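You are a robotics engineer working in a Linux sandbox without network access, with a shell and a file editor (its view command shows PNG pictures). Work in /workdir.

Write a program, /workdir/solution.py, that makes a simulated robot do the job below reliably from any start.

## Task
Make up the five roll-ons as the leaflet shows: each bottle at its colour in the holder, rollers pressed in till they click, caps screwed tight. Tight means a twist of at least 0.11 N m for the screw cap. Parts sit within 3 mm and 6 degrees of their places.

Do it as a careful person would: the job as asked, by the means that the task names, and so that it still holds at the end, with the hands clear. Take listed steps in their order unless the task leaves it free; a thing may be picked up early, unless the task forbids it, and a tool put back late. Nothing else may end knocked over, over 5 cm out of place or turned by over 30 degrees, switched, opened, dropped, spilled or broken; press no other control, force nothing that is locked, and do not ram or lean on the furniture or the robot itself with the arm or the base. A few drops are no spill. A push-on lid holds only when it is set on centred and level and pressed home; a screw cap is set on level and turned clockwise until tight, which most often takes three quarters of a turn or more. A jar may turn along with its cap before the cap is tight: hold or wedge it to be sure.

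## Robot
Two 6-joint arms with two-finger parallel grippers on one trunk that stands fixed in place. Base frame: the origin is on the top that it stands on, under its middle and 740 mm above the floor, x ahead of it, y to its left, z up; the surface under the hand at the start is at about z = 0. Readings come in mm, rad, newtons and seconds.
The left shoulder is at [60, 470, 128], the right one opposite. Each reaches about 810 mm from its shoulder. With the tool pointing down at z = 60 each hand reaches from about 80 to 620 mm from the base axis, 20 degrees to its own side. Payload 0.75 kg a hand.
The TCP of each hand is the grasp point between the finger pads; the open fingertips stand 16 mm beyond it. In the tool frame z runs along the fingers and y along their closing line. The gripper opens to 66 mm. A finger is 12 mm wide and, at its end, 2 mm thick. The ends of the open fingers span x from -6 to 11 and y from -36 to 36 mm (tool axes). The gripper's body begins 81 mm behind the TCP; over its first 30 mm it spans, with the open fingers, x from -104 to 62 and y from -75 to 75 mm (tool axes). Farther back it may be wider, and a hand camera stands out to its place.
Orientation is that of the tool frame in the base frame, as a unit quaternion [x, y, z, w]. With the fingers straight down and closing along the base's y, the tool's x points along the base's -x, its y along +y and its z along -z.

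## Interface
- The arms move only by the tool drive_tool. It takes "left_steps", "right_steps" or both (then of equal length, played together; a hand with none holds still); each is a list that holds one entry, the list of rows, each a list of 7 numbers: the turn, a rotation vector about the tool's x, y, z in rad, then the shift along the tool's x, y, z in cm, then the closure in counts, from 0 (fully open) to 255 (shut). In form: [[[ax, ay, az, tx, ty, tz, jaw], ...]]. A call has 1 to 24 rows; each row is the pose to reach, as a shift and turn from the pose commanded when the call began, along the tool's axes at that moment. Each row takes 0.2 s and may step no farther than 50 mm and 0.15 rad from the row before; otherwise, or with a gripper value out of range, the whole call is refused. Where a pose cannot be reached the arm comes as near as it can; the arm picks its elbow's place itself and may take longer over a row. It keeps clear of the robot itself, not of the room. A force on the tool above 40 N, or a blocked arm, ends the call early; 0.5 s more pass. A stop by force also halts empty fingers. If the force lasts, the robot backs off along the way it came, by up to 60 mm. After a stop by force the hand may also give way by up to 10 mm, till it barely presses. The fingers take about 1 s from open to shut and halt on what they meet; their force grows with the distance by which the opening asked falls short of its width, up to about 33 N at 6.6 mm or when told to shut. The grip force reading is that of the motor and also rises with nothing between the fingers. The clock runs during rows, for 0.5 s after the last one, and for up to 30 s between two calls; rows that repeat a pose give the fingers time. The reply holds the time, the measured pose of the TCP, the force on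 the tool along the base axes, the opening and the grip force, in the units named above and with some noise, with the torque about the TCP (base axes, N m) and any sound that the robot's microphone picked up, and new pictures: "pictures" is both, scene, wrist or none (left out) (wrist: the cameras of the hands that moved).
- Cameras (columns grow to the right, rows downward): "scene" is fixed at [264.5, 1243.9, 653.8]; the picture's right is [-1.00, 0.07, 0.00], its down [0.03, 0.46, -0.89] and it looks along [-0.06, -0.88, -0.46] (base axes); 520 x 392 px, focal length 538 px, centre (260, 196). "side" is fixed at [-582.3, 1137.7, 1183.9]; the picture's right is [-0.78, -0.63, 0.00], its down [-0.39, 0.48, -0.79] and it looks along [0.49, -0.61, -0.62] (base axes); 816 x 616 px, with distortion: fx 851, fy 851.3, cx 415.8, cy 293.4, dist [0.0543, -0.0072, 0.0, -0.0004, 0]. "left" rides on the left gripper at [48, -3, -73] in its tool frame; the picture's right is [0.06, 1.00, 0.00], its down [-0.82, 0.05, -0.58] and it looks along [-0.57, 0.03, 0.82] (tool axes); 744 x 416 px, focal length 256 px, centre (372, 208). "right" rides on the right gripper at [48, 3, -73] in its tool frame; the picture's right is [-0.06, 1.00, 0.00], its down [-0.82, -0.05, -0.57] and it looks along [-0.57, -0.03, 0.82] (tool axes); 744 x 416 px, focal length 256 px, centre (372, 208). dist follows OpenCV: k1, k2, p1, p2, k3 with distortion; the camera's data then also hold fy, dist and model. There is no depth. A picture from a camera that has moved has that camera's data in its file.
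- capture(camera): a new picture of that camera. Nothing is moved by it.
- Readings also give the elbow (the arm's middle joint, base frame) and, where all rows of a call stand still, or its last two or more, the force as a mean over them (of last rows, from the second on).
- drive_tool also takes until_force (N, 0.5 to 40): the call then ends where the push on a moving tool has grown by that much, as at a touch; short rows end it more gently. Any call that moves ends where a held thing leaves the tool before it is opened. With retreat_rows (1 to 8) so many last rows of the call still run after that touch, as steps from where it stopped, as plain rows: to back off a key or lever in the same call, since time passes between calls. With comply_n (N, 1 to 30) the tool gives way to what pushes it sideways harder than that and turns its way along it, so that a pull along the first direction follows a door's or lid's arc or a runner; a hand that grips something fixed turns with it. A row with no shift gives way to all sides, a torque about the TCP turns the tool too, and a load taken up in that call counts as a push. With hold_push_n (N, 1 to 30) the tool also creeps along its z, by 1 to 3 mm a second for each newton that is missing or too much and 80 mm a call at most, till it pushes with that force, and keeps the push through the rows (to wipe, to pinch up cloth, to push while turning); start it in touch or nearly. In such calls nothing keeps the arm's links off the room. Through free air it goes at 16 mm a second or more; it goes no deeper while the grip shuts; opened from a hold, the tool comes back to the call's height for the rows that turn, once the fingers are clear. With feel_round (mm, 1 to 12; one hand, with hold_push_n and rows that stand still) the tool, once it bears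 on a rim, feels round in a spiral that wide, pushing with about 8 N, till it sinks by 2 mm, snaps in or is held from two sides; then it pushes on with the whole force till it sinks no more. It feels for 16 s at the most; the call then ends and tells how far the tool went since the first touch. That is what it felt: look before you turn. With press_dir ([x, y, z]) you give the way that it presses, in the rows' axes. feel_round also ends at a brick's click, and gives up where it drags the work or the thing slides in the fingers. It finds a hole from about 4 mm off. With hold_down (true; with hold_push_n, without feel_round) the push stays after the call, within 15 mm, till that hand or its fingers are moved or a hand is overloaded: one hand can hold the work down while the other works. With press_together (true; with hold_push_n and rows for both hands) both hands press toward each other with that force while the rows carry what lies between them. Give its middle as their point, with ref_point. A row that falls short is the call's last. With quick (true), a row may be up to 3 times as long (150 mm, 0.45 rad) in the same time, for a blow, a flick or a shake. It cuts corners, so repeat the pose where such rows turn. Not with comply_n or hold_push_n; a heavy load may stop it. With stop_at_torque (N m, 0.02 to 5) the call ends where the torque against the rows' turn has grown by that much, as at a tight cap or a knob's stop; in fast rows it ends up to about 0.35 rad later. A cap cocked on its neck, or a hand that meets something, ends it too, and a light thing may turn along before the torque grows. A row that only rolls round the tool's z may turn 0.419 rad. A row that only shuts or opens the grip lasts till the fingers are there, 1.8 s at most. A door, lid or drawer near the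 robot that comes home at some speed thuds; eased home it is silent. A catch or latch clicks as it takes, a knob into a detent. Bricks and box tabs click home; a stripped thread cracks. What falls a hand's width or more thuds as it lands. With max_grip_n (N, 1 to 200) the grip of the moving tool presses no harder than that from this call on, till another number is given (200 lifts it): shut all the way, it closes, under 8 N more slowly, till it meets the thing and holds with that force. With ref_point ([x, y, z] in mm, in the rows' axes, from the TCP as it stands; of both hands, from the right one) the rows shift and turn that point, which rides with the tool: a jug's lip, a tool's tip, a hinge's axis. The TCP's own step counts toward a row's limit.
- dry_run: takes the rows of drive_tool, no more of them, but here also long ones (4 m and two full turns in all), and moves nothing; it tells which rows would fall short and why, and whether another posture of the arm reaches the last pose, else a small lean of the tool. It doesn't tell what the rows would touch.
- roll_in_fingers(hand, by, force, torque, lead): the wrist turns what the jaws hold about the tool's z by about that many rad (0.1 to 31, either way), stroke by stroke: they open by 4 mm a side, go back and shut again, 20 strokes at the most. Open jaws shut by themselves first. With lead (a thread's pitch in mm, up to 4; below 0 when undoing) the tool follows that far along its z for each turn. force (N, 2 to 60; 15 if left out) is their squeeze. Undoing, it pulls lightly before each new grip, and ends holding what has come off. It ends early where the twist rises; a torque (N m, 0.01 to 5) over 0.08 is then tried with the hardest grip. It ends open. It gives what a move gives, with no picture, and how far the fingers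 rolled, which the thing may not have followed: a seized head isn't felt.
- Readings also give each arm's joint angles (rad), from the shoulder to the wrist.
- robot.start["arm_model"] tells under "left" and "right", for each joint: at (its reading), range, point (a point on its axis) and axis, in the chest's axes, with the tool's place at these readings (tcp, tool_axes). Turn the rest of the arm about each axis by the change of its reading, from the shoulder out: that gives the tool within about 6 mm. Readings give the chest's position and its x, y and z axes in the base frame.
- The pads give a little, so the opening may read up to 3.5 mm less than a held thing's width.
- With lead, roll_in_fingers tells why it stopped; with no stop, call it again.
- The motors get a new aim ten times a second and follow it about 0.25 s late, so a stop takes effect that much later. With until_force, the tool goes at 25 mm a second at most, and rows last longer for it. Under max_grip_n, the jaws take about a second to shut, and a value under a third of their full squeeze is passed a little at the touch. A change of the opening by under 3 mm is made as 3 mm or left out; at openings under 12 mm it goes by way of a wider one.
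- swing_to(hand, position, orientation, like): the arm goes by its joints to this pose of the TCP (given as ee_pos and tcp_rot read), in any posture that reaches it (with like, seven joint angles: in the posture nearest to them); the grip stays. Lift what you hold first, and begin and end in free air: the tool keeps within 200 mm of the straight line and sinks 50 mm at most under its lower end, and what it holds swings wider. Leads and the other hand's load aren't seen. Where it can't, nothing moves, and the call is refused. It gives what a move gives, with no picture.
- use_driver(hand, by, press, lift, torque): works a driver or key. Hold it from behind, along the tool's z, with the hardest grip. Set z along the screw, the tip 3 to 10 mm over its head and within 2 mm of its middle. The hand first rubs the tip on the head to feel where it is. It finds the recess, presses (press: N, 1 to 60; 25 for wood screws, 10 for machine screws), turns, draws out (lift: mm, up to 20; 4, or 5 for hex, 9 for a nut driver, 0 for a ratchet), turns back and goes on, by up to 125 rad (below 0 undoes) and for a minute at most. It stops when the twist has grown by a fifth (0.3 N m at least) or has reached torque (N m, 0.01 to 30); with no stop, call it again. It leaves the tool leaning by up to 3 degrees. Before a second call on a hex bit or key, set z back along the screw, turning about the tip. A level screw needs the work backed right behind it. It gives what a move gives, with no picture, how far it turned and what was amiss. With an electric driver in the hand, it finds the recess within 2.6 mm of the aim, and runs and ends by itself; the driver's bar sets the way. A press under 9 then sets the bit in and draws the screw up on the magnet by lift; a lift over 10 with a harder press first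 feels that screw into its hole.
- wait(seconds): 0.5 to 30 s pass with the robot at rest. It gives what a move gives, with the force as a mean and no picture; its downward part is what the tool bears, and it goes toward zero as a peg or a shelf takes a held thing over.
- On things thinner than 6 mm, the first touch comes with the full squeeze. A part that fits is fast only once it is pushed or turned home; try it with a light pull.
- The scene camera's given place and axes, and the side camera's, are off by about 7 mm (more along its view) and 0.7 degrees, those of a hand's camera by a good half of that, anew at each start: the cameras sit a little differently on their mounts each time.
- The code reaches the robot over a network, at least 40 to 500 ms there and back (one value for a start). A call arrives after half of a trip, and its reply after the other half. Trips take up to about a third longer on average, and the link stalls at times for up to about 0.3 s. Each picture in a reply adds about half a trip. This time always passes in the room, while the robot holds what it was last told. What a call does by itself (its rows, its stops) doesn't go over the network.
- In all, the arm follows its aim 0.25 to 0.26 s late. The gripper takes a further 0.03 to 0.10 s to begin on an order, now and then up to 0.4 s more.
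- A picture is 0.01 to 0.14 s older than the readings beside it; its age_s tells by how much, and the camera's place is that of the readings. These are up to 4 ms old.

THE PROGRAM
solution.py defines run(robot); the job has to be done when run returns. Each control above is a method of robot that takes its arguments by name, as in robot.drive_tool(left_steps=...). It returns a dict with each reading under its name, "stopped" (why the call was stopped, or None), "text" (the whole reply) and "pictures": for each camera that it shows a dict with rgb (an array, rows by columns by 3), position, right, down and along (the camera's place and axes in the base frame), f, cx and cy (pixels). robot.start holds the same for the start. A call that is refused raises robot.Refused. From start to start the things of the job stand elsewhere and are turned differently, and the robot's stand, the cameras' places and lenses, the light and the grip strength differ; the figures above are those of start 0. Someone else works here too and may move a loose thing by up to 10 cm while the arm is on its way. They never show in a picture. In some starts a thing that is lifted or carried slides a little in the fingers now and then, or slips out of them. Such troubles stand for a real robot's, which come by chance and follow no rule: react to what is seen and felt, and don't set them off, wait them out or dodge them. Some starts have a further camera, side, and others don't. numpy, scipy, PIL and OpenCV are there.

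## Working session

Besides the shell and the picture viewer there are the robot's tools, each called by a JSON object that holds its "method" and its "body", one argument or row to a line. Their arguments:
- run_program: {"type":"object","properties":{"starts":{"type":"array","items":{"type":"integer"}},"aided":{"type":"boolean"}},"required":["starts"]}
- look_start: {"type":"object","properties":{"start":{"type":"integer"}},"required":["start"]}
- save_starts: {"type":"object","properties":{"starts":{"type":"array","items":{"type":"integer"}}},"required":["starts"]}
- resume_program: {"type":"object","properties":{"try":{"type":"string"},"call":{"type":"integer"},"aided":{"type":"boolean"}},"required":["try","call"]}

Start 0 reads:
clock: 0.0
left_ee_pos: [335.9, 106.9, 220.2]
left_tcp_rot: [0.003, 1.0, 0.009, -0.007]
left_wrist_force: [0.5, 0.2, -0.1]
left_moment: [0.04, 0.0, 0.0]
left_finger_gap: 66.0
left_grasp_force: 0.0
left_joint angles: [0.92, 0.363, 0.0, 1.1, 0.002, 1.702, 0.915]
left_elbow: [158.1, 341.0, 387.0]
right_ee_pos: [323.0, -139.3, 220.6]
right_tcp_rot: [-0.005, 1.0, -0.008, -0.007]
right_wrist_force: [0.3, 0.4, 0.6]
right_moment: [0.0, 0.02, 0.02]
right_finger_gap: 66.0
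right_grasp_force: 0.1
right_joint angles: [0.899, 0.232, 0.0, 1.292, 0.002, 1.639, 0.888]
right_elbow: [139.2, -371.0, 406.3]
chest position: [-0.1, 0.0, 128.2]
chest axes: [[1.0, 0.0, 0.0], [0.0, 1.0, 0.0], [0.0, 0.0, 1.0]]
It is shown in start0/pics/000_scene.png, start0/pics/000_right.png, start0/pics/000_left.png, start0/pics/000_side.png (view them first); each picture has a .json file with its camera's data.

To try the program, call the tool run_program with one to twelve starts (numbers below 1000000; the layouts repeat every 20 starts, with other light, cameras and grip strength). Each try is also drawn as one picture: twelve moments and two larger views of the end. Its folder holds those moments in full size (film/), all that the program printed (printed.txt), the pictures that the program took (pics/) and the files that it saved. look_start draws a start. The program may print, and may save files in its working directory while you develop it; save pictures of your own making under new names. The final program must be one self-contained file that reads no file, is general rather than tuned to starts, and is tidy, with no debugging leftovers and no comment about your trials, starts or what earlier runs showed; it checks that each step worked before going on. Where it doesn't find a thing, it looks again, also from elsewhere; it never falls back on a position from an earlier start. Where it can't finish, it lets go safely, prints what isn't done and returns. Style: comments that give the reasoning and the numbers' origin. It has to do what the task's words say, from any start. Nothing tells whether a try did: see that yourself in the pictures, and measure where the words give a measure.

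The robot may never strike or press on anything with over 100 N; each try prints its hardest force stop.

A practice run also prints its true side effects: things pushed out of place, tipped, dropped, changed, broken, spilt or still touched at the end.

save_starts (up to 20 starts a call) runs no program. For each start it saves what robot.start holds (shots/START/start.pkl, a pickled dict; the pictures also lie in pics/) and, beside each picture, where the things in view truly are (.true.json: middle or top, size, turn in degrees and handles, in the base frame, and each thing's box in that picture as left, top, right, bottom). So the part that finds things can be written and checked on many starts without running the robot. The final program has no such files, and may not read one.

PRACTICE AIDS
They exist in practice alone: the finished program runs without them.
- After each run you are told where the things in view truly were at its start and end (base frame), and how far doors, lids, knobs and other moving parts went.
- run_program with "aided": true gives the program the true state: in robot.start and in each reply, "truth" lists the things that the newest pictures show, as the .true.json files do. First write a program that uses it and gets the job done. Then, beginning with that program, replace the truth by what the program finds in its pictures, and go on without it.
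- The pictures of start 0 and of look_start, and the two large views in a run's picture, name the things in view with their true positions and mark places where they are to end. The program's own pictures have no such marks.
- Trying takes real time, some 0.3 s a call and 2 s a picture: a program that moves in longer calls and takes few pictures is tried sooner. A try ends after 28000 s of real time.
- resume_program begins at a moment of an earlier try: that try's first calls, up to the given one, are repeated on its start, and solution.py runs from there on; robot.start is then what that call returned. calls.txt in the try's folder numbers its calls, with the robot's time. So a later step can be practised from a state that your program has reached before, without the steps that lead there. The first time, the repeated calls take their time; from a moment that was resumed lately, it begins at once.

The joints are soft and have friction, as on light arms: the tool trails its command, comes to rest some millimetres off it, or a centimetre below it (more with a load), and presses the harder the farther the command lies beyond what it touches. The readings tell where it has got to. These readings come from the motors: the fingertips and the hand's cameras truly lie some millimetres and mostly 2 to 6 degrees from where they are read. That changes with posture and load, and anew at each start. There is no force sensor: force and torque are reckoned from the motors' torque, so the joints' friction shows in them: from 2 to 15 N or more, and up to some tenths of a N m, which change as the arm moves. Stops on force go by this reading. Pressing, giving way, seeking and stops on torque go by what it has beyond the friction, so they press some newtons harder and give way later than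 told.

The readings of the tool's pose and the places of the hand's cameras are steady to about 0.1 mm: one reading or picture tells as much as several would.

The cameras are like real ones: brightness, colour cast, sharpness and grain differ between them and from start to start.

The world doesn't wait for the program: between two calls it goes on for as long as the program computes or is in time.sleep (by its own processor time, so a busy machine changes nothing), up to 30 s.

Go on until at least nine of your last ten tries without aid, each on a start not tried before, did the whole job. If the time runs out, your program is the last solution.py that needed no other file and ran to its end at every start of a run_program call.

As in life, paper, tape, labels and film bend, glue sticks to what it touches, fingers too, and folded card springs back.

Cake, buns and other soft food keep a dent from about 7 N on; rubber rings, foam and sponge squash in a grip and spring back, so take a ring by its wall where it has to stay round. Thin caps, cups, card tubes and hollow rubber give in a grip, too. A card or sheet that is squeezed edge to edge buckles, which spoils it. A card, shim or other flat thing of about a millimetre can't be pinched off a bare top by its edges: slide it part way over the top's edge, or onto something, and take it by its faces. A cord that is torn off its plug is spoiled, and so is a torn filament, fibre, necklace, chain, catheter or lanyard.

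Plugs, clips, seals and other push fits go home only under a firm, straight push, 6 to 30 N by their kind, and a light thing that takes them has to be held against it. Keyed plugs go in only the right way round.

```bash
cd /workdir; ls -laR . | head -50; nproc; free -g; python3 -V
```

```text
.:
total 16
drwxr-xr-x  4 agent agent 4096 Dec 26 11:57 .
drwxr-xr-x 22 root  root  4096 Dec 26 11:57 ..
drwxr-xr-x  2 agent agent 4096 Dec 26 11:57 pics
drwxr-xr-x  3 agent agent 4096 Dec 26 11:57 start0

./pics:
total 8
drwxr-xr-x 2 agent agent 4096 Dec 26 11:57 .
drwxr-xr-x 4 agent agent 4096 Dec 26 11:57 ..

./start0:
total 12
drwxr-xr-x 3 agent agent 4096 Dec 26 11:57 .
drwxr-xr-x 4 agent agent 4096 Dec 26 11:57 ..
drwxr-xr-x 2 agent agent 4096 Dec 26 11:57 pics

./start0/pics:
total 1724
drwxr-xr-x 2 agent agent   4096 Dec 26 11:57 .
drwxr-xr-x 3 agent agent   4096 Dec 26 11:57 ..
-rw-r--r-- 1 agent agent    195 Jan  1  1970 000_left.json
-rw-r--r-- 1 agent agent 402805 Jan  1  1970 000_left.png
-rw-r--r-- 1 agent agent    197 Jan  1  1970 000_right.json
-rw-r--r-- 1 agent agent 374791 Jan  1  1970 000_right.png
-rw-r--r-- 1 agent agent    194 Jan  1  1970 000_scene.json
-rw-r--r-- 1 agent agent 298125 Jan  1  1970 000_scene.png
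-rw-r--r-- 1 agent agent    274 Jan  1  1970 000_side.json
-rw-r--r-- 1 agent agent 655754 Jan  1  1970 000_side.png
2
               total        used        free      shared  buff/cache   available
Mem:               3           0           3           0           0           3
Swap:              0           0           0
Python 3.13.15
```

View /workdir/start0/pics/000_scene.png

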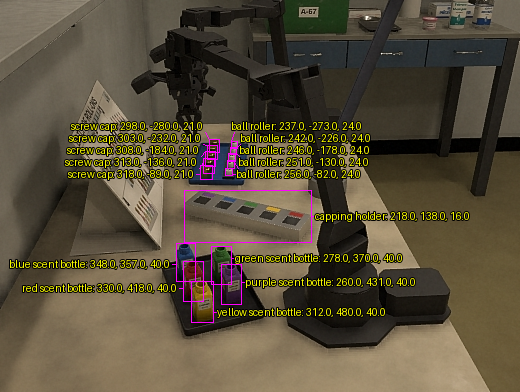

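View /workdir/start0/pics/000_right.png

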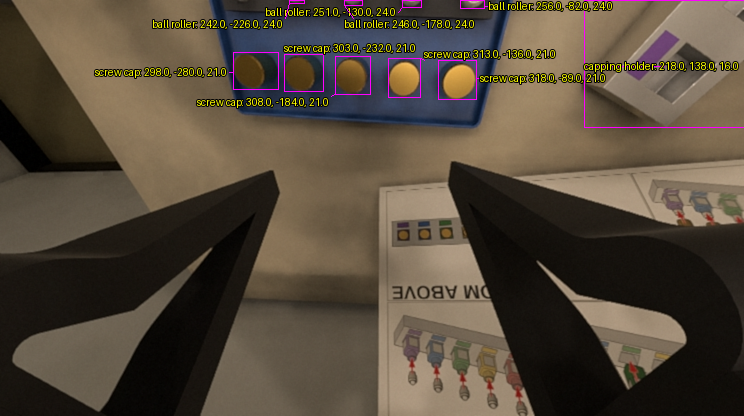

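View /workdir/start0/pics/000_left.png

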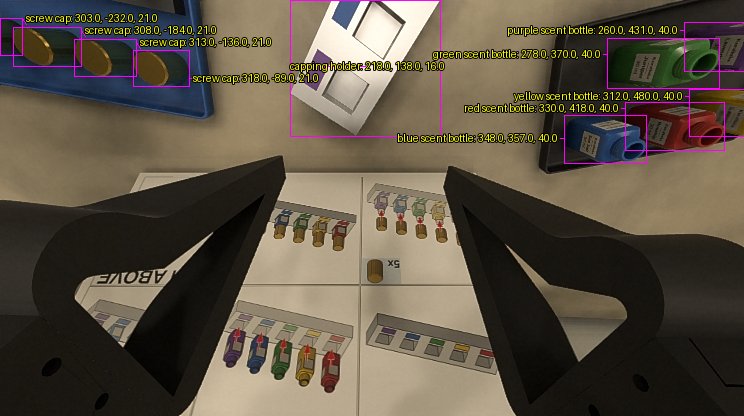

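View /workdir/start0/pics/000_side.png

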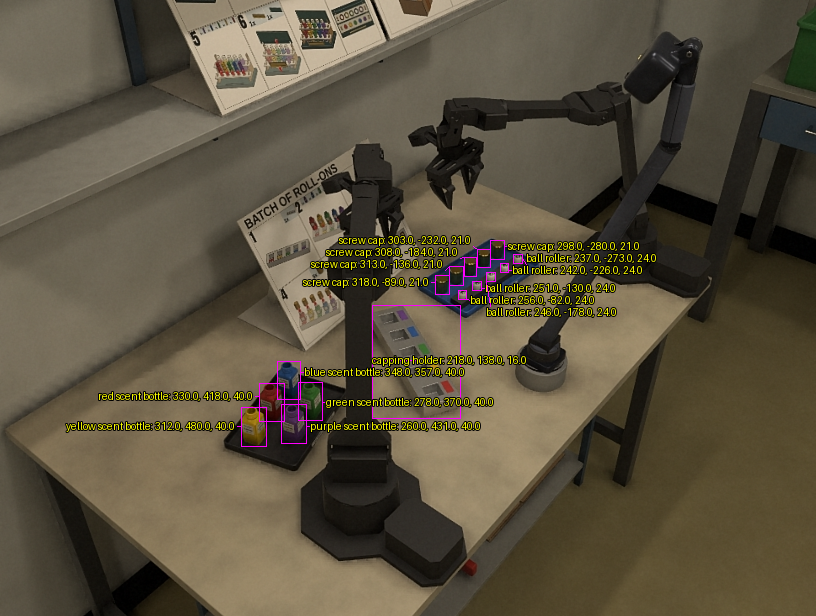

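{"method": "save_starts", "body": {
  "starts": [0,1,2,3,4,5,6,7,8,9,10,11,12,13,14,15,16,17,18,19]
}}

```text
shots/0: start.pkl, pics/000_scene.true.json, pics/000_right.true.json, pics/000_left.true.json, pics/000_side.true.json
shots/1: start.pkl, pics/000_scene.true.json, pics/000_right.true.json, pics/000_left.true.json, pics/000_side.true.json
shots/2: start.pkl, pics/000_scene.true.json, pics/000_right.true.json, pics/000_left.true.json, pics/000_side.true.json
shots/3: start.pkl, pics/000_scene.true.json, pics/000_right.true.json, pics/000_left.true.json, pics/000_side.true.json
shots/4: start.pkl, pics/000_scene.true.json, pics/000_right.true.json, pics/000_left.true.json, pics/000_side.true.json
shots/5: start.pkl, pics/000_scene.true.json, pics/000_right.true.json, pics/000_left.true.json, pics/000_side.true.json
shots/6: start.pkl, pics/000_scene.true.json, pics/000_right.true.json, pics/000_left.true.json, pics/000_side.true.json
shots/7: start.pkl, pics/000_scene.true.json, pics/000_right.true.json, pics/000_left.true.json, pics/000_side.true.json
shots/8: start.pkl, pics/000_scene.true.json, pics/000_right.true.json, pics/000_left.true.json, pics/000_side.true.json
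shots/9: start.pkl, pics/000_scene.true.json, pics/000_right.true.json, pics/000_left.true.json, pics/000_side.true.json
shots/10: start.pkl, pics/000_scene.true.json, pics/000_right.true.json, pics/000_left.true.json, pics/000_side.true.json
shots/11: start.pkl, pics/000_scene.true.json, pics/000_right.true.json, pics/000_left.true.json, pics/000_side.true.json
shots/12: start.pkl, pics/000_scene.true.json, pics/000_right.true.json, pics/000_left.true.json, pics/000_side.true.json
shots/13: start.pkl, pics/000_scene.true.json, pics/000_right.true.json, pics/000_left.true.json, pics/000_side.true.json
shots/14: start.pkl, pics/000_scene.true.json, pics/000_right.true.json, pics/000_left.true.json, pics/000_side.true.json
shots/15: start.pkl, pics/000_scene.true.json, pics/000_right.true.json, pics/000_left.true.json, pics/000_side.true.json
shots/16: start.pkl, pics/000_scene.true.json, pics/000_right.true.json, pics/000_left.true.json, pics/000_side.true.json
shots/17: start.pkl, pics/000_scene.true.json, pics/000_right.true.json, pics/000_left.true.json, pics/000_side.true.json
shots/18: start.pkl, pics/000_scene.true.json, pics/000_right.true.json, pics/000_left.true.json, pics/000_side.true.json
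shots/19: start.pkl, pics/000_scene.true.json, pics/000_right.true.json, pics/000_left.true.json, pics/000_side.true.json
```

```bash
cd /workdir; cat start0/pics/*.json; ls -R shots | head -40; pip list 2>/dev/null
```

```text
{"position": [288.6, 103.2, 293.4], "right": [-0.0539, 0.9984, 0.0189], "down": [0.8247, 0.0338, 0.5646], "along": [0.5631, 0.0461, -0.8252], "f": 256.0, "cx": 372.0, "cy": 208.0, "age_s": 0.035}{"position": [276.3, -135.5, 294.5], "right": [0.051, 0.9985, -0.0156], "down": [0.8251, -0.0333, 0.5639], "along": [0.5626, -0.0417, -0.8257], "f": 256.0, "cx": 372.0, "cy": 208.0, "age_s": 0.045}{"position": [264.5, 1243.9, 653.8], "right": [-0.9978, 0.0656, 0.0], "down": [0.0304, 0.462, -0.8863], "along": [-0.0581, -0.8844, -0.463], "f": 538.5, "cx": 260.0, "cy": 196.0, "age_s": 0.065}{"position": [-582.3, 1137.7, 1183.9], "right": [-0.7774, -0.629, 0.0], "down": [-0.3886, 0.4803, -0.7863], "along": [0.4946, -0.6113, -0.6178], "f": 851.0, "cx": 415.8, "cy": 293.4, "fy": 851.3, "dist": [0.0543, -0.0072, 0.0, -0.0004, 0], "model": "radial", "age_s": 0.079}shots:
0
1
10
11
12
13
14
15
16
17
18
19
2
3
4
5
6
7
8
9

shots/0:
pics
start.pkl

shots/0/pics:
000_left.json
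000_left.png
000_left.true.json
000_right.json
000_right.png
000_right.true.json
000_scene.json
000_scene.png
000_scene.true.json
000_side.json
000_side.png
000_side.true.json
```

```bash
cd /workdir; cat shots/0/pics/000_side.true.json; echo; python3 -c "
import pickle,numpy as np
d=pickle.load(open('shots/0/start.pkl','rb'))
for k,v in d.items():
    if k=='pictures':
        for c,p in v.items(): print(c,{kk:(vv if kk!='rgb' else vv.shape) for kk,vv in p.items()})
    else: print(k,v)
"; python3 -c "import cv2, scipy, numpy, PIL; print(cv2.__version__, scipy.__version__, numpy.__version__, PIL.__version__)"; python3 -c "import matplotlib"
```

```text
{"time_s": 0.0, "things": [{"name": "capping holder", "centre": [218.0, 138.0, 16.0], "size": [296.0, 76.0, 32.0], "yaw": -29.0, "tilt": 0, "foot_top_z": [0.0, 32.0], "box": [372, 305, 460, 418]}, {"name": "red scent bottle", "centre": [330.0, 418.0, 40.0], "size": [32.0, 32.0, 72.0], "yaw": -74.0, "tilt": 0, "foot_top_z": [4.0, 76.0], "box": [259, 383, 284, 421]}, {"name": "yellow scent bottle", "centre": [312.0, 480.0, 40.0], "size": [32.0, 32.0, 72.0], "yaw": -74.0, "tilt": 0, "foot_top_z": [4.0, 76.0], "box": [241, 407, 266, 446]}, {"name": "green scent bottle", "centre": [278.0, 370.0, 40.0], "size": [32.0, 32.0, 72.0], "yaw": -74.0, "tilt": 0, "foot_top_z": [4.0, 76.0], "box": [298, 382, 322, 420]}, {"name": "blue scent bottle", "centre": [348.0, 357.0, 40.0], "size": [32.0, 32.0, 72.0], "yaw": -74.0, "tilt": 0, "foot_top_z": [4.0, 76.0], "box": [277, 361, 300, 399]}, {"name": "purple scent bottle", "centre": [260.0, 431.0, 40.0], "size": [32.0, 32.0, 72.0], "yaw": -74.0, "tilt": 0, "foot_top_z": [4.0, 76.0], "box": [281, 404, 306, 443]}, {"name": "ball roller", "centre": [256.0, -82.0, 24.0], "size": [19.0, 19.0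, 27.0], "yaw": -96.0, "tilt": 0, "foot_top_z": [11.0, 38.0], "box": [458, 290, 466, 299]}, {"name": "screw cap", "centre": [318.0, -89.0, 21.0], "size": [29.0, 29.0, 34.0], "yaw": -96.0, "tilt": 0, "foot_top_z": [4.0, 39.0], "box": [435, 275, 449, 294]}, {"name": "ball roller", "centre": [251.0, -130.0, 24.0], "size": [19.0, 19.0, 27.0], "yaw": -96.0, "tilt": 0, "foot_top_z": [11.0, 38.0], "box": [472, 281, 481, 290]}, {"name": "screw cap", "centre": [313.0, -136.0, 21.0], "size": [29.0, 29.0, 34.0], "yaw": -96.0, "tilt": 0, "foot_top_z": [4.0, 39.0], "box": [449, 266, 463, 285]}, {"name": "ball roller", "centre": [246.0, -178.0, 24.0], "size": [19.0, 19.0, 27.0], "yaw": -96.0, "tilt": 0, "foot_top_z": [11.0, 38.0], "box": [486, 272, 495, 281]}, {"name": "screw cap", "centre": [308.0, -184.0, 21.0], "size": [29.0, 29.0, 34.0], "yaw": -96.0, "tilt": 0, "foot_top_z": [4.0, 39.0], "box": [464, 257, 476, 276]}, {"name": "ball roller", "centre": [242.0, -226.0, 24.0], "size": [19.0, 19.0, 27.0], "yaw": -96.0, "tilt": 0, "foot_top_z": [11.0, 38.0], "box": [500, 263, 508, 272]}, {"name": "screw cap", "centre": [303.0, -232.0, 21.0], "size": [29.0, 29.0, 34.0], "yaw": -96.0, "tilt": 0, "foot_top_z": [4.0, 39.0], "box": [477, 249, 490, 267]}, {"name": "ball roller", "centre": [237.0, -273.0, 24.0], "size": [19.0, 19.0, 27.0], "yaw": -96.0, "tilt": 0, "foot_top_z": [11.0, 38.0], "box": [513, 254, 522, 263]}, {"name": "screw cap", "centre": [298.0, -280.0, 21.0], "size": [29.0, 29.0, 34.0], "yaw": -96.0, "tilt": 0, "foot_top_z": [4.0, 39.0], "box": [490, 240, 504, 259]}]}
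stopped None
text clock: 0.0
left_ee_pos: [335.9, 106.9, 220.2]
left_tcp_rot: [0.003, 1.0, 0.009, -0.007]
left_wrist_force: [0.5, 0.2, -0.1]
left_moment: [0.04, 0.0, 0.0]
left_finger_gap: 66.0
left_grasp_force: 0.0
left_joint angles: [0.92, 0.363, 0.0, 1.1, 0.002, 1.702, 0.915]
left_elbow: [158.1, 341.0, 387.0]
right_ee_pos: [323.0, -139.3, 220.6]
right_tcp_rot: [-0.005, 1.0, -0.008, -0.007]
right_wrist_force: [0.3, 0.4, 0.6]
right_moment: [0.0, 0.02, 0.02]
right_finger_gap: 66.0
right_grasp_force: 0.1
right_joint angles: [0.899, 0.232, 0.0, 1.292, 0.002, 1.639, 0.888]
right_elbow: [139.2, -371.0, 406.3]
chest position: [-0.1, 0.0, 128.2]
chest axes: [[1.0, 0.0, 0.0], [0.0, 1.0, 0.0], [0.0, 0.0, 1.0]]
clock 0.0
left_ee_pos [335.9, 106.9, 220.2]
left_tcp_rot [0.003, 1.0, 0.009, -0.007]
left_wrist_force [0.5, 0.2, -0.1]
left_moment [0.04, 0.0, 0.0]
left_finger_gap 66.0
left_grasp_force 0.0
left_joint angles [0.92, 0.363, 0.0, 1.1, 0.002, 1.702, 0.915]
left_elbow [158.1, 341.0, 387.0]
right_ee_pos [323.0, -139.3, 220.6]
right_tcp_rot [-0.005, 1.0, -0.008, -0.007]
right_wrist_force [0.3, 0.4, 0.6]
right_moment [0.0, 0.02, 0.02]
right_finger_gap 66.0
right_grasp_force 0.1
right_joint angles [0.899, 0.232, 0.0, 1.292, 0.002, 1.639, 0.888]
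right_elbow [139.2, -371.0, 406.3]
chest position [-0.1, 0.0, 128.2]
chest axes [[1.0, 0.0, 0.0], [0.0, 1.0, 0.0], [0.0, 0.0, 1.0]]
scene {'position': array([ 264.5, 1243.9,  653.8]), 'right': array([-0.9978,  0.0656,  0.    ]), 'down': array([ 0.0304,  0.462 , -0.8863]), 'along': array([-0.0581, -0.8844, -0.463 ]), 'f': 538.5, 'cx': 260.0, 'cy': 196.0, 'age_s': 0.065, 'rgb': (392, 520, 3)}
right {'position': array([ 276.3, -135.5,  294.5]), 'right': array([ 0.051 ,  0.9985, -0.0156]), 'down': array([ 0.8251, -0.0333,  0.5639]), 'along': array([ 0.5626, -0.0417, -0.8257]), 'f': 256.0, 'cx': 372.0, 'cy': 208.0, 'age_s': 0.045, 'rgb': (416, 744, 3)}
left {'position': array([288.6, 103.2, 293.4]), 'right': array([-0.0539,  0.9984,  0.0189]), 'down': array([0.8247, 0.0338, 0.5646]), 'along': array([ 0.5631,  0.0461, -0.8252]), 'f': 256.0, 'cx': 372.0, 'cy': 208.0, 'age_s': 0.035, 'rgb': (416, 744, 3)}
side {'position': array([-582.3, 1137.7, 1183.9]), 'right': array([-0.7774, -0.629 ,  0.    ]), 'down': array([-0.3886,  0.4803, -0.7863]), 'along': array([ 0.4946, -0.6113, -0.6178]), 'f': 851.0, 'cx': 415.8, 'cy': 293.4, 'fy': 851.3, 'dist': array([ 0.0543, -0.0072,  0.    , -0.0004,  0.    ]), 'model': 'radial', 'age_s': 0.079, 'rgb': (616, 816, 3)}
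arm_model {'left': {'at': [0.92049, 0.36268, 0.0, 1.09991, 0.00087, 1.70135, 0.91385], 'range': [[-3.05433, 3.05433], [-1.81514, 1.22173], [0.0, 0.0], [0.03491, 3.10669], [-3.05433, 3.05433], [-1.8326, 2.19911], [-3.05433, 3.05433]], 'point': [[60.0, 470.0, -48.0], [60.0, 470.0, 0.0], [60.0, 470.0, 0.0], [158.2, 341.0, 259.4], [278.5, 182.7, 281.0], [338.7, 103.6, 291.7], [337.2, 105.4, 187.0]], 'axis': [[0.0, 0.0, -1.0], [0.7959, 0.6054, 0.0], [0.0, 0.0, 0.0], [0.7959, 0.6054, 0.0], [-0.6019, 0.7913, -0.1079], [0.796, 0.6054, -0.0009], [0.0143, -0.0173, 0.9997]], 'slides': [False, False, False, False, False, False, False], 'tcp': [335.9, 107.0, 92.1], 'tool_axes': [[-0.9999, 0.0059, 0.0136], [0.0062, 0.9998, 0.0173], [-0.0135, 0.0173, -0.9998]]}, 'right': {'at': [0.89797, 0.23248, 0.0, 1.29137, 0.00192, 1.63956, 0.88907], 'range': [[-3.05433, 3.05433], [-1.81514, 1.22173], [0.0, 0.0], [0.03491, 3.10669], [-3.05433, 3.05433], [-1.8326, 2.19911], [-3.05433, 3.05433]], 'point': [[60.0, -470.0, -48.0], [60.0, -470.0, 0.0], [60.0, -470.0, 0.0], [139.2, -370.6, 278.2], [263.7, -214.4, 287.6], [325.9, -136.2, 292.3], [324.3, -137.9, 187.6]], 'axis': [[0.0, 0.0, 1.0], [-0.7821, 0.6231, 0.0], [0.0, 0.0, 0.0], [-0.7821, 0.6231, 0.0], [0.6225, 0.7813, 0.0469], [-0.7822, 0.6231, 0.0019], [-0.0151, -0.0158, -0.9998]], 'slides': [False, False, False, False, False, False, False], 'tcp': [323.0, -139.4, 92.6], 'tool_axes': [[-0.9999, -0.0083, 0.0144], [-0.0085, 0.9998, -0.0157], [-0.0143, -0.0158, -0.9998]]}}
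4.12.0 1.16.1 2.3.5 12.3.0Traceback (most recent call last):
  File "<string>", line 1, in <module>
    import matplotlib
ModuleNotFoundError: No module named 'matplotlib'
```

```bash
cd /workdir; cat > ov.py <<'E'
import pickle,json,glob,numpy as np
from PIL import Image
for s in range(20):
    d=pickle.load(open(f'shots/{s}/start.pkl','rb'))
    th={}
    for f in glob.glob(f'shots/{s}/pics/*.true.json'):
        for t in json.load(open(f))['things']:
            th[(t['name'],tuple(t['centre']))]=t
    print('START',s,[k for k in ('scene','side','left','right') if k in d], d['left_ee_pos'],d['right_ee_pos'],'sh',d['arm_model']['left']['point'][0],d['chest position'],'scene',d['scene']['position'], d['scene']['rgb'].shape,d['left']['rgb'].shape,d['left']['f'])
    for k,t in sorted(th.items()):
        if 'cap'==t['name'][-3:] or 'roller' in t['name']: continue
        print('   ',t['name'],t['centre'],t['size'],t['yaw'],t['foot_top_z'])
    for n in ('screw cap','ball roller'):
        L=[t for k,t in sorted(th.items()) if t['name']==n]
        print('   ',n,[t['centre'][:2] for t in L],L[0]['size'],L[0]['yaw'],L[0]['foot_top_z'])
    print('   other',set(t['name'] for t in th.values())-{'screw cap','ball roller','capping holder'})
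E
python3 ov.py
```

```text
Traceback (most recent call last):
  File "/workdir/ov.py", line 9, in <module>
    print('START',s,[k for k in ('scene','side','left','right') if k in d], d['left_ee_pos'],d['right_ee_pos'],'sh',d['arm_model']['left']['point'][0],d['chest position'],'scene',d['scene']['position'], d['scene']['rgb'].shape,d['left']['rgb'].shape,d['left']['f'])
                                                                                                                                                                                   ~^^^^^^^^^
KeyError: 'scene'
```

```bash
cd /workdir; sed -i "s/d=pickle.load(open(f'shots\/{s}\/start.pkl','rb'))/d=pickle.load(open(f'shots\/{s}\/start.pkl','rb')); print(list(d.keys())[-4:]) if s==0 else 0; d.update(d.get('pictures',{}))/" ov.py; python3 ov.py | grep -v other
```

```text
['chest position', 'chest axes', 'pictures', 'arm_model']
START 0 ['scene', 'side', 'left', 'right'] [335.9, 106.9, 220.2] [323.0, -139.3, 220.6] sh [60.0, 470.0, -48.0] [-0.1, 0.0, 128.2] scene [ 264.5 1243.9  653.8] (392, 520, 3) (416, 744, 3) 256.0
    blue scent bottle [348.0, 357.0, 40.0] [32.0, 32.0, 72.0] -74.0 [4.0, 76.0]
    capping holder [218.0, 138.0, 16.0] [296.0, 76.0, 32.0] -29.0 [0.0, 32.0]
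    green scent bottle [278.0, 370.0, 40.0] [32.0, 32.0, 72.0] -74.0 [4.0, 76.0]
    purple scent bottle [260.0, 431.0, 40.0] [32.0, 32.0, 72.0] -74.0 [4.0, 76.0]
    red scent bottle [330.0, 418.0, 40.0] [32.0, 32.0, 72.0] -74.0 [4.0, 76.0]
    yellow scent bottle [312.0, 480.0, 40.0] [32.0, 32.0, 72.0] -74.0 [4.0, 76.0]
    screw cap [[298.0, -280.0], [303.0, -232.0], [308.0, -184.0], [313.0, -136.0], [318.0, -89.0]] [29.0, 29.0, 34.0] -96.0 [4.0, 39.0]
    ball roller [[237.0, -273.0], [242.0, -226.0], [246.0, -178.0], [251.0, -130.0], [256.0, -82.0]] [19.0, 19.0, 27.0] -96.0 [11.0, 38.0]
START 1 ['scene', 'side', 'left', 'right'] [334.9, 110.4, 219.5] [323.0, -140.2, 249.6] sh [60.0, 470.0, -48.0] [-0.2, 0.2, 128.1] scene [-367.2 1131.2  489.8] (392, 520, 3) (416, 744, 3) 256.0
    blue scent bottle [348.0, 349.0, 40.0] [32.0, 32.0, 72.0] -76.0 [4.0, 76.0]
    capping holder [246.0, 142.0, 16.0] [296.0, 76.0, 32.0] -166.0 [0.0, 32.0]
    green scent bottle [278.0, 365.0, 40.0] [32.0, 32.0, 72.0] -76.0 [4.0, 76.0]
    purple scent bottle [263.0, 427.0, 40.0] [32.0, 32.0, 72.0] -76.0 [4.0, 76.0]
    red scent bottle [333.0, 411.0, 40.0] [32.0, 32.0, 72.0] -76.0 [4.0, 76.0]
    yellow scent bottle [317.0, 473.0, 40.0] [32.0, 32.0, 72.0] -76.0 [4.0, 76.0]
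    screw cap [[311.0, -107.0], [320.0, -154.0], [329.0, -201.0], [338.0, -248.0], [347.0, -295.0]] [29.0, 29.0, 34.0] -79.0 [4.0, 39.0]
    ball roller [[250.0, -119.0], [259.0, -166.0], [268.0, -213.0], [277.0, -260.0], [286.0, -307.0]] [19.0, 19.0, 27.0] -79.0 [11.0, 38.0]
START 2 ['scene', 'side', 'left', 'right'] [333.2, 116.5, 241.3] [362.6, -206.4, 221.1] sh [60.0, 470.0, -48.0] [-0.0, 0.0, 128.1] scene [526.3 917.1 348.7] (392, 520, 3) (416, 744, 3) 256.0
    blue scent bottle [388.0, 346.0, 40.0] [32.0, 32.0, 72.0] -102.0 [4.0, 76.0]
    capping holder [286.0, 110.0, 16.0] [296.0, 76.0, 32.0] 94.0 [0.0, 32.0]
    green scent bottle [332.0, 391.0, 40.0] [32.0, 32.0, 72.0] -102.0 [4.0, 76.0]
    purple scent bottle [346.0, 454.0, 40.0] [32.0, 32.0, 72.0] -102.0 [4.0, 76.0]
    red scent bottle [401.0, 409.0, 40.0] [32.0, 32.0, 72.0] -102.0 [4.0, 76.0]
    yellow scent bottle [415.0, 471.0, 40.0] [32.0, 32.0, 72.0] -102.0 [4.0, 76.0]
    screw cap [[332.0, -310.0], [338.0, -262.0], [343.0, -214.0], [349.0, -167.0], [354.0, -119.0]] [29.0, 29.0, 34.0] -97.0 [4.0, 39.0]
    ball roller [[271.0, -303.0], [276.0, -255.0], [282.0, -207.0], [287.0, -160.0], [293.0, -112.0]] [19.0, 19.0, 27.0] -97.0 [11.0, 38.0]
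START 3 ['scene', 'side', 'left', 'right'] [287.4, 15.4, 218.9] [299.0, -374.6, 245.3] sh [60.0, 470.0, -48.0] [0.1, -0.1, 127.9] scene [ -43.7 -828.9  455.6] (392, 520, 3) (416, 744, 3) 256.0
    blue scent bottle [362.0, 250.0, 40.0] [32.0, 32.0, 72.0] -84.0 [4.0, 76.0]
    capping holder [319.0, -4.0, 16.0] [296.0, 76.0, 32.0] -74.0 [0.0, 32.0]
    green scent bottle [296.0, 275.0, 40.0] [32.0, 32.0, 72.0] -84.0 [4.0, 76.0]
    purple scent bottle [289.0, 338.0, 40.0] [32.0, 32.0, 72.0] -84.0 [4.0, 76.0]
    red scent bottle [356.0, 313.0, 40.0] [32.0, 32.0, 72.0] -84.0 [4.0, 76.0]
    yellow scent bottle [349.0, 377.0, 40.0] [32.0, 32.0, 72.0] -84.0 [4.0, 76.0]
    screw cap [[389.0, -412.0], [391.0, -364.0], [394.0, -316.0], [397.0, -268.0], [399.0, -220.0]] [29.0, 29.0, 34.0] -93.0 [4.0, 39.0]
    ball roller [[327.0, -408.0], [330.0, -360.0], [332.0, -312.0], [335.0, -265.0], [337.0, -217.0]] [19.0, 19.0, 27.0] -93.0 [11.0, 38.0]
START 4 ['scene', 'side', 'left', 'right'] [349.0, 48.3, 219.1] [325.0, -262.7, 276.3] sh [60.0, 470.0, -48.0] [0.1, -0.0, 128.0] scene [  55.8 -878.   319.2] (392, 520, 3) (416, 744, 3) 256.0
    blue scent bottle [307.0, 274.0, 40.0] [32.0, 32.0, 72.0] -124.0 [4.0, 76.0]
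    capping holder [296.0, 77.0, 16.0] [296.0, 76.0, 32.0] -165.0 [0.0, 32.0]
    green scent bottle [271.0, 337.0, 40.0] [32.0, 32.0, 72.0] -124.0 [4.0, 76.0]
    purple scent bottle [307.0, 390.0, 40.0] [32.0, 32.0, 72.0] -124.0 [4.0, 76.0]
    red scent bottle [342.0, 328.0, 40.0] [32.0, 32.0, 72.0] -124.0 [4.0, 76.0]
    yellow scent bottle [378.0, 381.0, 40.0] [32.0, 32.0, 72.0] -124.0 [4.0, 76.0]
    screw cap [[349.0, -411.0], [359.0, -364.0], [369.0, -317.0], [379.0, -270.0], [389.0, -223.0]] [29.0, 29.0, 34.0] -102.0 [4.0, 39.0]
    ball roller [[289.0, -398.0], [299.0, -351.0], [309.0, -304.0], [319.0, -257.0], [329.0, -210.0]] [19.0, 19.0, 27.0] -102.0 [11.0, 38.0]
START 5 ['scene', 'side', 'left', 'right'] [339.7, 94.4, 219.7] [356.4, -217.9, 221.3] sh [60.0, 470.0, -48.0] [-0.1, 0.0, 128.1] scene [-321.4 -533.3  499.7] (392, 520, 3) (416, 744, 3) 256.0
    blue scent bottle [292.0, 329.0, 40.0] [32.0, 32.0, 72.0] -99.0 [4.0, 76.0]
    capping holder [230.0, 105.0, 16.0] [296.0, 76.0, 32.0] -130.0 [0.0, 32.0]
    green scent bottle [234.0, 371.0, 40.0] [32.0, 32.0, 72.0] -99.0 [4.0, 76.0]
    purple scent bottle [245.0, 434.0, 40.0] [32.0, 32.0, 72.0] -99.0 [4.0, 76.0]
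    red scent bottle [303.0, 392.0, 40.0] [32.0, 32.0, 72.0] -99.0 [4.0, 76.0]
    yellow scent bottle [313.0, 455.0, 40.0] [32.0, 32.0, 72.0] -99.0 [4.0, 76.0]
    screw cap [[296.0, -94.0], [298.0, -142.0], [299.0, -190.0], [301.0, -238.0], [302.0, -286.0]] [29.0, 29.0, 34.0] -88.0 [4.0, 39.0]
    ball roller [[234.0, -96.0], [236.0, -144.0], [237.0, -192.0], [239.0, -240.0], [240.0, -288.0]] [19.0, 19.0, 27.0] -88.0 [11.0, 38.0]
START 6 ['scene', 'side', 'left', 'right'] [394.1, 469.0, 201.6] [308.1, -283.5, 340.9] sh [60.0, 470.0, -48.0] [-0.1, -0.0, 128.0] scene [ -14.4 -839.8  390.9] (392, 520, 3) (416, 744, 3) 256.0
    blue scent bottle [374.0, 277.0, 40.0] [32.0, 32.0, 72.0] -94.0 [4.0, 76.0]
    capping holder [270.0, 27.0, 16.0] [296.0, 76.0, 32.0] -97.0 [0.0, 32.0]
    green scent bottle [313.0, 313.0, 40.0] [32.0, 32.0, 72.0] -94.0 [4.0, 76.0]
    purple scent bottle [317.0, 377.0, 40.0] [32.0, 32.0, 72.0] -94.0 [4.0, 76.0]
    red scent bottle [379.0, 341.0, 40.0] [32.0, 32.0, 72.0] -94.0 [4.0, 76.0]
    yellow scent bottle [383.0, 404.0, 40.0] [32.0, 32.0, 72.0] -94.0 [4.0, 76.0]
    screw cap [[342.0, -407.0], [348.0, -359.0], [354.0, -312.0], [359.0, -264.0], [365.0, -216.0]] [29.0, 29.0, 34.0] -97.0 [4.0, 39.0]
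    ball roller [[281.0, -400.0], [286.0, -352.0], [292.0, -304.0], [298.0, -257.0], [303.0, -209.0]] [19.0, 19.0, 27.0] -97.0 [11.0, 38.0]
START 7 ['scene', 'side', 'left', 'right'] [328.7, 129.0, 219.2] [314.6, -158.5, 220.4] sh [60.0, 470.0, -48.0] [-0.2, 0.2, 128.0] scene [544.6 866.6 544.3] (392, 520, 3) (416, 744, 3) 256.0
    blue scent bottle [340.0, 373.0, 40.0] [32.0, 32.0, 72.0] -69.0 [4.0, 76.0]
    capping holder [237.0, 106.0, 16.0] [296.0, 76.0, 32.0] -86.0 [0.0, 32.0]
    green scent bottle [269.0, 380.0, 40.0] [32.0, 32.0, 72.0] -69.0 [4.0, 76.0]
    purple scent bottle [245.0, 439.0, 40.0] [32.0, 32.0, 72.0] -69.0 [4.0, 76.0]
    red scent bottle [316.0, 433.0, 40.0] [32.0, 32.0, 72.0] -69.0 [4.0, 76.0]
    yellow scent bottle [293.0, 492.0, 40.0] [32.0, 32.0, 72.0] -69.0 [4.0, 76.0]
    screw cap [[342.0, -304.0], [346.0, -256.0], [350.0, -208.0], [354.0, -161.0], [358.0, -113.0]] [29.0, 29.0, 34.0] -95.0 [4.0, 39.0]
    ball roller [[280.0, -299.0], [284.0, -251.0], [288.0, -203.0], [292.0, -155.0], [296.0, -107.0]] [19.0, 19.0, 27.0] -95.0 [11.0, 38.0]
START 8 ['scene', 'side', 'left', 'right'] [287.0, 14.6, 219.1] [391.4, -302.1, 221.6] sh [60.0, 470.0, -48.0] [0.1, -0.1, 128.1] scene [-397.  -561.3  449.1] (392, 520, 3) (416, 744, 3) 256.0
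    blue scent bottle [299.0, 283.0, 40.0] [32.0, 32.0, 72.0] -96.0 [4.0, 76.0]
    capping holder [202.0, 67.0, 16.0] [296.0, 76.0, 32.0] 48.0 [0.0, 32.0]
    green scent bottle [238.0, 321.0, 40.0] [32.0, 32.0, 72.0] -96.0 [4.0, 76.0]
    purple scent bottle [244.0, 385.0, 40.0] [32.0, 32.0, 72.0] -96.0 [4.0, 76.0]
    red scent bottle [305.0, 347.0, 40.0] [32.0, 32.0, 72.0] -96.0 [4.0, 76.0]
    yellow scent bottle [311.0, 410.0, 40.0] [32.0, 32.0, 72.0] -96.0 [4.0, 76.0]
    screw cap [[271.0, -332.0], [274.0, -284.0], [276.0, -236.0], [279.0, -188.0], [281.0, -140.0]] [29.0, 29.0, 34.0] -93.0 [4.0, 39.0]
    ball roller [[209.0, -328.0], [212.0, -280.0], [214.0, -233.0], [217.0, -185.0], [219.0, -137.0]] [19.0, 19.0, 27.0] -93.0 [11.0, 38.0]
START 9 ['scene', 'side', 'left', 'right'] [286.6, 22.4, 218.9] [324.1, -264.6, 288.3] sh [60.0, 470.0, -48.0] [0.0, 0.2, 128.0] scene [429.9 765.4 503.4] (392, 520, 3) (416, 744, 3) 256.0
    blue scent bottle [355.0, 212.0, 40.0] [32.0, 32.0, 72.0] -80.0 [4.0, 76.0]
    capping holder [296.0, 54.0, 16.0] [296.0, 76.0, 32.0] -5.0 [0.0, 32.0]
    green scent bottle [286.0, 233.0, 40.0] [32.0, 32.0, 72.0] -80.0 [4.0, 76.0]
    purple scent bottle [276.0, 296.0, 40.0] [32.0, 32.0, 72.0] -80.0 [4.0, 76.0]
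    red scent bottle [344.0, 275.0, 40.0] [32.0, 32.0, 72.0] -80.0 [4.0, 76.0]
    yellow scent bottle [333.0, 338.0, 40.0] [32.0, 32.0, 72.0] -80.0 [4.0, 76.0]
    screw cap [[348.0, -407.0], [360.0, -361.0], [372.0, -314.0], [383.0, -268.0], [395.0, -221.0]] [29.0, 29.0, 34.0] -104.0 [4.0, 39.0]
    ball roller [[288.0, -392.0], [300.0, -346.0], [311.0, -299.0], [323.0, -252.0], [335.0, -206.0]] [19.0, 19.0, 27.0] -104.0 [11.0, 38.0]
START 10 ['scene', 'side', 'left', 'right'] [339.1, 96.0, 219.7] [301.2, -184.7, 270.2] sh [60.0, 470.0, -48.0] [-0.1, -0.1, 128.1] scene [-19.4 953.  350. ] (392, 520, 3) (416, 744, 3) 256.0
    blue scent bottle [319.0, 372.0, 40.0] [32.0, 32.0, 72.0] -88.0 [4.0, 76.0]
    capping holder [268.0, 121.0, 16.0] [296.0, 76.0, 32.0] -124.0 [0.0, 32.0]
    green scent bottle [255.0, 402.0, 40.0] [32.0, 32.0, 72.0] -88.0 [4.0, 76.0]
    purple scent bottle [253.0, 466.0, 40.0] [32.0, 32.0, 72.0] -88.0 [4.0, 76.0]
    red scent bottle [318.0, 436.0, 40.0] [32.0, 32.0, 72.0] -88.0 [4.0, 76.0]
    yellow scent bottle [316.0, 500.0, 40.0] [32.0, 32.0, 72.0] -88.0 [4.0, 76.0]
    screw cap [[352.0, -314.0], [352.0, -266.0], [353.0, -218.0], [353.0, -170.0], [353.0, -122.0]] [29.0, 29.0, 34.0] -90.0 [4.0, 39.0]
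    ball roller [[290.0, -314.0], [290.0, -266.0], [291.0, -218.0], [291.0, -170.0], [291.0, -122.0]] [19.0, 19.0, 27.0] -90.0 [11.0, 38.0]
START 11 ['scene', 'side', 'left', 'right'] [348.1, 57.1, 219.2] [321.7, -267.3, 255.6] sh [60.0, 470.0, -48.0] [0.1, -0.1, 128.0] scene [ 109.5 -813.7  475.5] (392, 520, 3) (416, 744, 3) 256.0
    blue scent bottle [360.0, 326.0, 40.0] [32.0, 32.0, 72.0] -77.0 [4.0, 76.0]
    capping holder [255.0, 68.0, 16.0] [296.0, 76.0, 32.0] 142.0 [0.0, 32.0]
    green scent bottle [290.0, 343.0, 40.0] [32.0, 32.0, 72.0] -77.0 [4.0, 76.0]
    purple scent bottle [275.0, 405.0, 40.0] [32.0, 32.0, 72.0] -77.0 [4.0, 76.0]
    red scent bottle [345.0, 389.0, 40.0] [32.0, 32.0, 72.0] -77.0 [4.0, 76.0]
    yellow scent bottle [330.0, 451.0, 40.0] [32.0, 32.0, 72.0] -77.0 [4.0, 76.0]
    screw cap [[392.0, -168.0], [396.0, -215.0], [401.0, -263.0], [405.0, -311.0], [410.0, -359.0]] [29.0, 29.0, 34.0] -85.0 [4.0, 39.0]
    ball roller [[330.0, -173.0], [335.0, -221.0], [339.0, -269.0], [344.0, -317.0], [348.0, -365.0]] [19.0, 19.0, 27.0] -85.0 [11.0, 38.0]
START 12 ['scene', 'side', 'left', 'right'] [286.6, 24.7, 218.9] [324.3, -264.0, 282.6] sh [60.0, 470.0, -48.0] [0.0, -0.1, 127.9] scene [-291.5  675.7  482.2] (392, 520, 3) (416, 744, 3) 256.0
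    blue scent bottle [383.0, 325.0, 40.0] [32.0, 32.0, 72.0] -57.0 [4.0, 76.0]
    capping holder [304.0, 41.0, 16.0] [296.0, 76.0, 32.0] 18.0 [0.0, 32.0]
    green scent bottle [311.0, 316.0, 40.0] [32.0, 32.0, 72.0] -57.0 [4.0, 76.0]
    purple scent bottle [276.0, 370.0, 40.0] [32.0, 32.0, 72.0] -57.0 [4.0, 76.0]
    red scent bottle [347.0, 378.0, 40.0] [32.0, 32.0, 72.0] -57.0 [4.0, 76.0]
    yellow scent bottle [312.0, 432.0, 40.0] [32.0, 32.0, 72.0] -57.0 [4.0, 76.0]
    screw cap [[375.0, -353.0], [383.0, -306.0], [391.0, -259.0], [399.0, -211.0], [407.0, -164.0]] [29.0, 29.0, 34.0] -100.0 [4.0, 39.0]
    ball roller [[314.0, -343.0], [322.0, -296.0], [330.0, -248.0], [338.0, -201.0], [346.0, -154.0]] [19.0, 19.0, 27.0] -100.0 [11.0, 38.0]
START 13 ['scene', 'side', 'left', 'right'] [286.5, 24.7, 219.0] [321.5, -266.9, 250.8] sh [60.0, 470.0, -48.0] [0.1, -0.1, 128.0] scene [  100.2 -1143.1   471.1] (392, 520, 3) (416, 744, 3) 256.0
    blue scent bottle [321.0, 319.0, 40.0] [32.0, 32.0, 72.0] -116.0 [4.0, 76.0]
    capping holder [272.0, 44.0, 16.0] [296.0, 76.0, 32.0] 36.0 [0.0, 32.0]
    green scent bottle [277.0, 375.0, 40.0] [32.0, 32.0, 72.0] -116.0 [4.0, 76.0]
    purple scent bottle [305.0, 433.0, 40.0] [32.0, 32.0, 72.0] -116.0 [4.0, 76.0]
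    red scent bottle [349.0, 376.0, 40.0] [32.0, 32.0, 72.0] -116.0 [4.0, 76.0]
    yellow scent bottle [377.0, 434.0, 40.0] [32.0, 32.0, 72.0] -116.0 [4.0, 76.0]
    screw cap [[346.0, -141.0], [347.0, -237.0], [347.0, -189.0], [348.0, -285.0], [349.0, -333.0]] [29.0, 29.0, 34.0] -89.0 [4.0, 39.0]
    ball roller [[284.0, -141.0], [285.0, -237.0], [285.0, -189.0], [286.0, -285.0], [287.0, -333.0]] [19.0, 19.0, 27.0] -89.0 [11.0, 38.0]
START 14 ['scene', 'side', 'left', 'right'] [337.6, 103.1, 219.8] [309.5, -170.4, 280.8] sh [60.0, 470.0, -48.0] [-0.1, 0.0, 128.0] scene [ 186.1 -799.7  404.4] (392, 520, 3) (416, 744, 3) 256.0
    blue scent bottle [407.0, 303.0, 40.0] [32.0, 32.0, 72.0] -63.0 [4.0, 76.0]
    capping holder [260.0, 91.0, 16.0] [296.0, 76.0, 32.0] 32.0 [0.0, 32.0]
    green scent bottle [335.0, 303.0, 40.0] [32.0, 32.0, 72.0] -63.0 [4.0, 76.0]
    purple scent bottle [307.0, 361.0, 40.0] [32.0, 32.0, 72.0] -63.0 [4.0, 76.0]
    red scent bottle [378.0, 361.0, 40.0] [32.0, 32.0, 72.0] -63.0 [4.0, 76.0]
    yellow scent bottle [350.0, 418.0, 40.0] [32.0, 32.0, 72.0] -63.0 [4.0, 76.0]
    screw cap [[366.0, -319.0], [371.0, -271.0], [376.0, -224.0], [381.0, -176.0], [385.0, -128.0]] [29.0, 29.0, 34.0] -96.0 [4.0, 39.0]
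    ball roller [[304.0, -313.0], [309.0, -265.0], [314.0, -217.0], [319.0, -170.0], [324.0, -122.0]] [19.0, 19.0, 27.0] -96.0 [11.0, 38.0]
START 15 ['scene', 'side', 'left', 'right'] [342.4, 83.5, 219.5] [339.3, -244.0, 273.4] sh [60.0, 470.0, -48.0] [-0.1, 0.0, 127.9] scene [-283.4 -606.3  464.1] (392, 520, 3) (416, 744, 3) 256.0
    blue scent bottle [313.0, 338.0, 40.0] [32.0, 32.0, 72.0] -91.0 [4.0, 76.0]
    capping holder [206.0, 90.0, 16.0] [296.0, 76.0, 32.0] 140.0 [0.0, 32.0]
    green scent bottle [250.0, 371.0, 40.0] [32.0, 32.0, 72.0] -91.0 [4.0, 76.0]
    purple scent bottle [251.0, 435.0, 40.0] [32.0, 32.0, 72.0] -91.0 [4.0, 76.0]
    red scent bottle [314.0, 402.0, 40.0] [32.0, 32.0, 72.0] -91.0 [4.0, 76.0]
    yellow scent bottle [315.0, 466.0, 40.0] [32.0, 32.0, 72.0] -91.0 [4.0, 76.0]
    screw cap [[297.0, -299.0], [297.0, -251.0], [298.0, -203.0], [298.0, -155.0], [298.0, -107.0]] [29.0, 29.0, 34.0] -90.0 [4.0, 39.0]
    ball roller [[235.0, -299.0], [235.0, -251.0], [236.0, -203.0], [236.0, -155.0], [236.0, -107.0]] [19.0, 19.0, 27.0] -90.0 [11.0, 38.0]
START 16 ['scene', 'side', 'left', 'right'] [344.0, 76.7, 219.3] [315.7, -157.9, 221.4] sh [60.0, 470.0, -48.0] [0.0, 0.1, 128.0] scene [-361.8 -468.1  497. ] (392, 520, 3) (416, 744, 3) 256.0
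    blue scent bottle [379.0, 387.0, 40.0] [32.0, 32.0, 72.0] -58.0 [4.0, 76.0]
    capping holder [266.0, 107.0, 16.0] [296.0, 76.0, 32.0] 166.0 [0.0, 32.0]
    green scent bottle [308.0, 380.0, 40.0] [32.0, 32.0, 72.0] -58.0 [4.0, 76.0]
    purple scent bottle [274.0, 434.0, 40.0] [32.0, 32.0, 72.0] -58.0 [4.0, 76.0]
    red scent bottle [345.0, 441.0, 40.0] [32.0, 32.0, 72.0] -58.0 [4.0, 76.0]
    yellow scent bottle [311.0, 495.0, 40.0] [32.0, 32.0, 72.0] -58.0 [4.0, 76.0]
    screw cap [[352.0, -295.0], [359.0, -247.0], [365.0, -199.0], [371.0, -152.0], [377.0, -104.0]] [29.0, 29.0, 34.0] -98.0 [4.0, 39.0]
    ball roller [[291.0, -286.0], [297.0, -239.0], [303.0, -191.0], [310.0, -144.0], [316.0, -96.0]] [19.0, 19.0, 27.0] -98.0 [11.0, 38.0]
START 17 ['scene', 'side', 'left', 'right'] [339.1, 94.8, 218.0] [315.7, -156.9, 219.9] sh [60.0, 470.0, -48.0] [-0.0, -0.0, 128.1] scene [-351.2 -523.6  504.6] (392, 520, 3) (416, 744, 3) 256.0
    blue scent bottle [329.0, 386.0, 40.0] [32.0, 32.0, 72.0] -76.0 [4.0, 76.0]
    capping holder [243.0, 112.0, 16.0] [296.0, 76.0, 32.0] -76.0 [0.0, 32.0]
    green scent bottle [260.0, 402.0, 40.0] [32.0, 32.0, 72.0] -76.0 [4.0, 76.0]
    purple scent bottle [245.0, 464.0, 40.0] [32.0, 32.0, 72.0] -76.0 [4.0, 76.0]
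    red scent bottle [314.0, 448.0, 40.0] [32.0, 32.0, 72.0] -76.0 [4.0, 76.0]
    yellow scent bottle [299.0, 511.0, 40.0] [32.0, 32.0, 72.0] -76.0 [4.0, 76.0]
    screw cap [[322.0, -310.0], [328.0, -263.0], [334.0, -215.0], [340.0, -167.0], [346.0, -120.0]] [29.0, 29.0, 34.0] -97.0 [4.0, 39.0]
    ball roller [[260.0, -303.0], [266.0, -255.0], [272.0, -207.0], [278.0, -160.0], [284.0, -112.0]] [19.0, 19.0, 27.0] -97.0 [11.0, 38.0]
START 18 ['scene', 'side', 'left', 'right'] [330.7, 122.3, 220.2] [321.7, -142.9, 220.7] sh [60.0, 470.0, -48.0] [-0.0, 0.0, 127.8] scene [140.3 948.4 355.1] (392, 520, 3) (416, 744, 3) 256.0
    blue scent bottle [338.0, 340.0, 40.0] [32.0, 32.0, 72.0] -94.0 [4.0, 76.0]
    capping holder [226.0, 118.0, 16.0] [296.0, 76.0, 32.0] 121.0 [0.0, 32.0]
    green scent bottle [277.0, 376.0, 40.0] [32.0, 32.0, 72.0] -94.0 [4.0, 76.0]
    purple scent bottle [281.0, 440.0, 40.0] [32.0, 32.0, 72.0] -94.0 [4.0, 76.0]
    red scent bottle [343.0, 404.0, 40.0] [32.0, 32.0, 72.0] -94.0 [4.0, 76.0]
    yellow scent bottle [347.0, 468.0, 40.0] [32.0, 32.0, 72.0] -94.0 [4.0, 76.0]
    screw cap [[310.0, -305.0], [320.0, -258.0], [331.0, -211.0], [341.0, -164.0], [352.0, -117.0]] [29.0, 29.0, 34.0] -103.0 [4.0, 39.0]
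    ball roller [[249.0, -291.0], [260.0, -244.0], [270.0, -197.0], [281.0, -151.0], [291.0, -104.0]] [19.0, 19.0, 27.0] -103.0 [11.0, 38.0]
START 19 ['scene', 'side', 'left', 'right'] [332.8, 115.1, 219.8] [362.8, -206.4, 220.9] sh [60.0, 470.0, -48.0] [-0.2, -0.0, 127.9] scene [ 372.  -788.3  324.4] (392, 520, 3) (416, 744, 3) 256.0
    blue scent bottle [353.0, 374.0, 40.0] [32.0, 32.0, 72.0] -64.0 [4.0, 76.0]
    capping holder [248.0, 110.0, 16.0] [296.0, 76.0, 32.0] -85.0 [0.0, 32.0]
    green scent bottle [281.0, 376.0, 40.0] [32.0, 32.0, 72.0] -64.0 [4.0, 76.0]
    purple scent bottle [254.0, 433.0, 40.0] [32.0, 32.0, 72.0] -64.0 [4.0, 76.0]
    red scent bottle [325.0, 432.0, 40.0] [32.0, 32.0, 72.0] -64.0 [4.0, 76.0]
    yellow scent bottle [298.0, 490.0, 40.0] [32.0, 32.0, 72.0] -64.0 [4.0, 76.0]
    screw cap [[315.0, -314.0], [317.0, -266.0], [320.0, -218.0], [323.0, -170.0], [325.0, -122.0]] [29.0, 29.0, 34.0] -93.0 [4.0, 39.0]
    ball roller [[253.0, -311.0], [255.0, -263.0], [258.0, -215.0], [261.0, -167.0], [263.0, -119.0]] [19.0, 19.0, 27.0] -93.0 [11.0, 38.0]
```

```bash
cd /workdir; cat > mont.py <<'E'
import pickle,numpy as np,cv2
for cam,cols,sc in (('scene',4,1),('side',4,0.6),('left',3,0.9),('right',3,0.9)):
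    ims=[]
    for s in range(20):
        d=pickle.load(open(f'shots/{s}/start.pkl','rb'))['pictures']
        im=cv2.resize(d[cam]['rgb'],None,fx=sc,fy=sc,interpolation=cv2.INTER_AREA)[:,:,::-1].copy()
        cv2.putText(im,str(s),(5,20),0,0.7,(0,255,255),2)
        ims.append(im)
    while len(ims)%cols: ims.append(ims[0]*0)
    M=np.vstack([np.hstack(ims[i:i+cols]) for i in range(0,len(ims),cols)])
    cv2.imwrite(f'm_{cam}.jpg',M,[1,90])
E
python3 mont.py
```

```text
(no output)
```

View /workdir/m_scene.jpg

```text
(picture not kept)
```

View /workdir/m_left.jpg

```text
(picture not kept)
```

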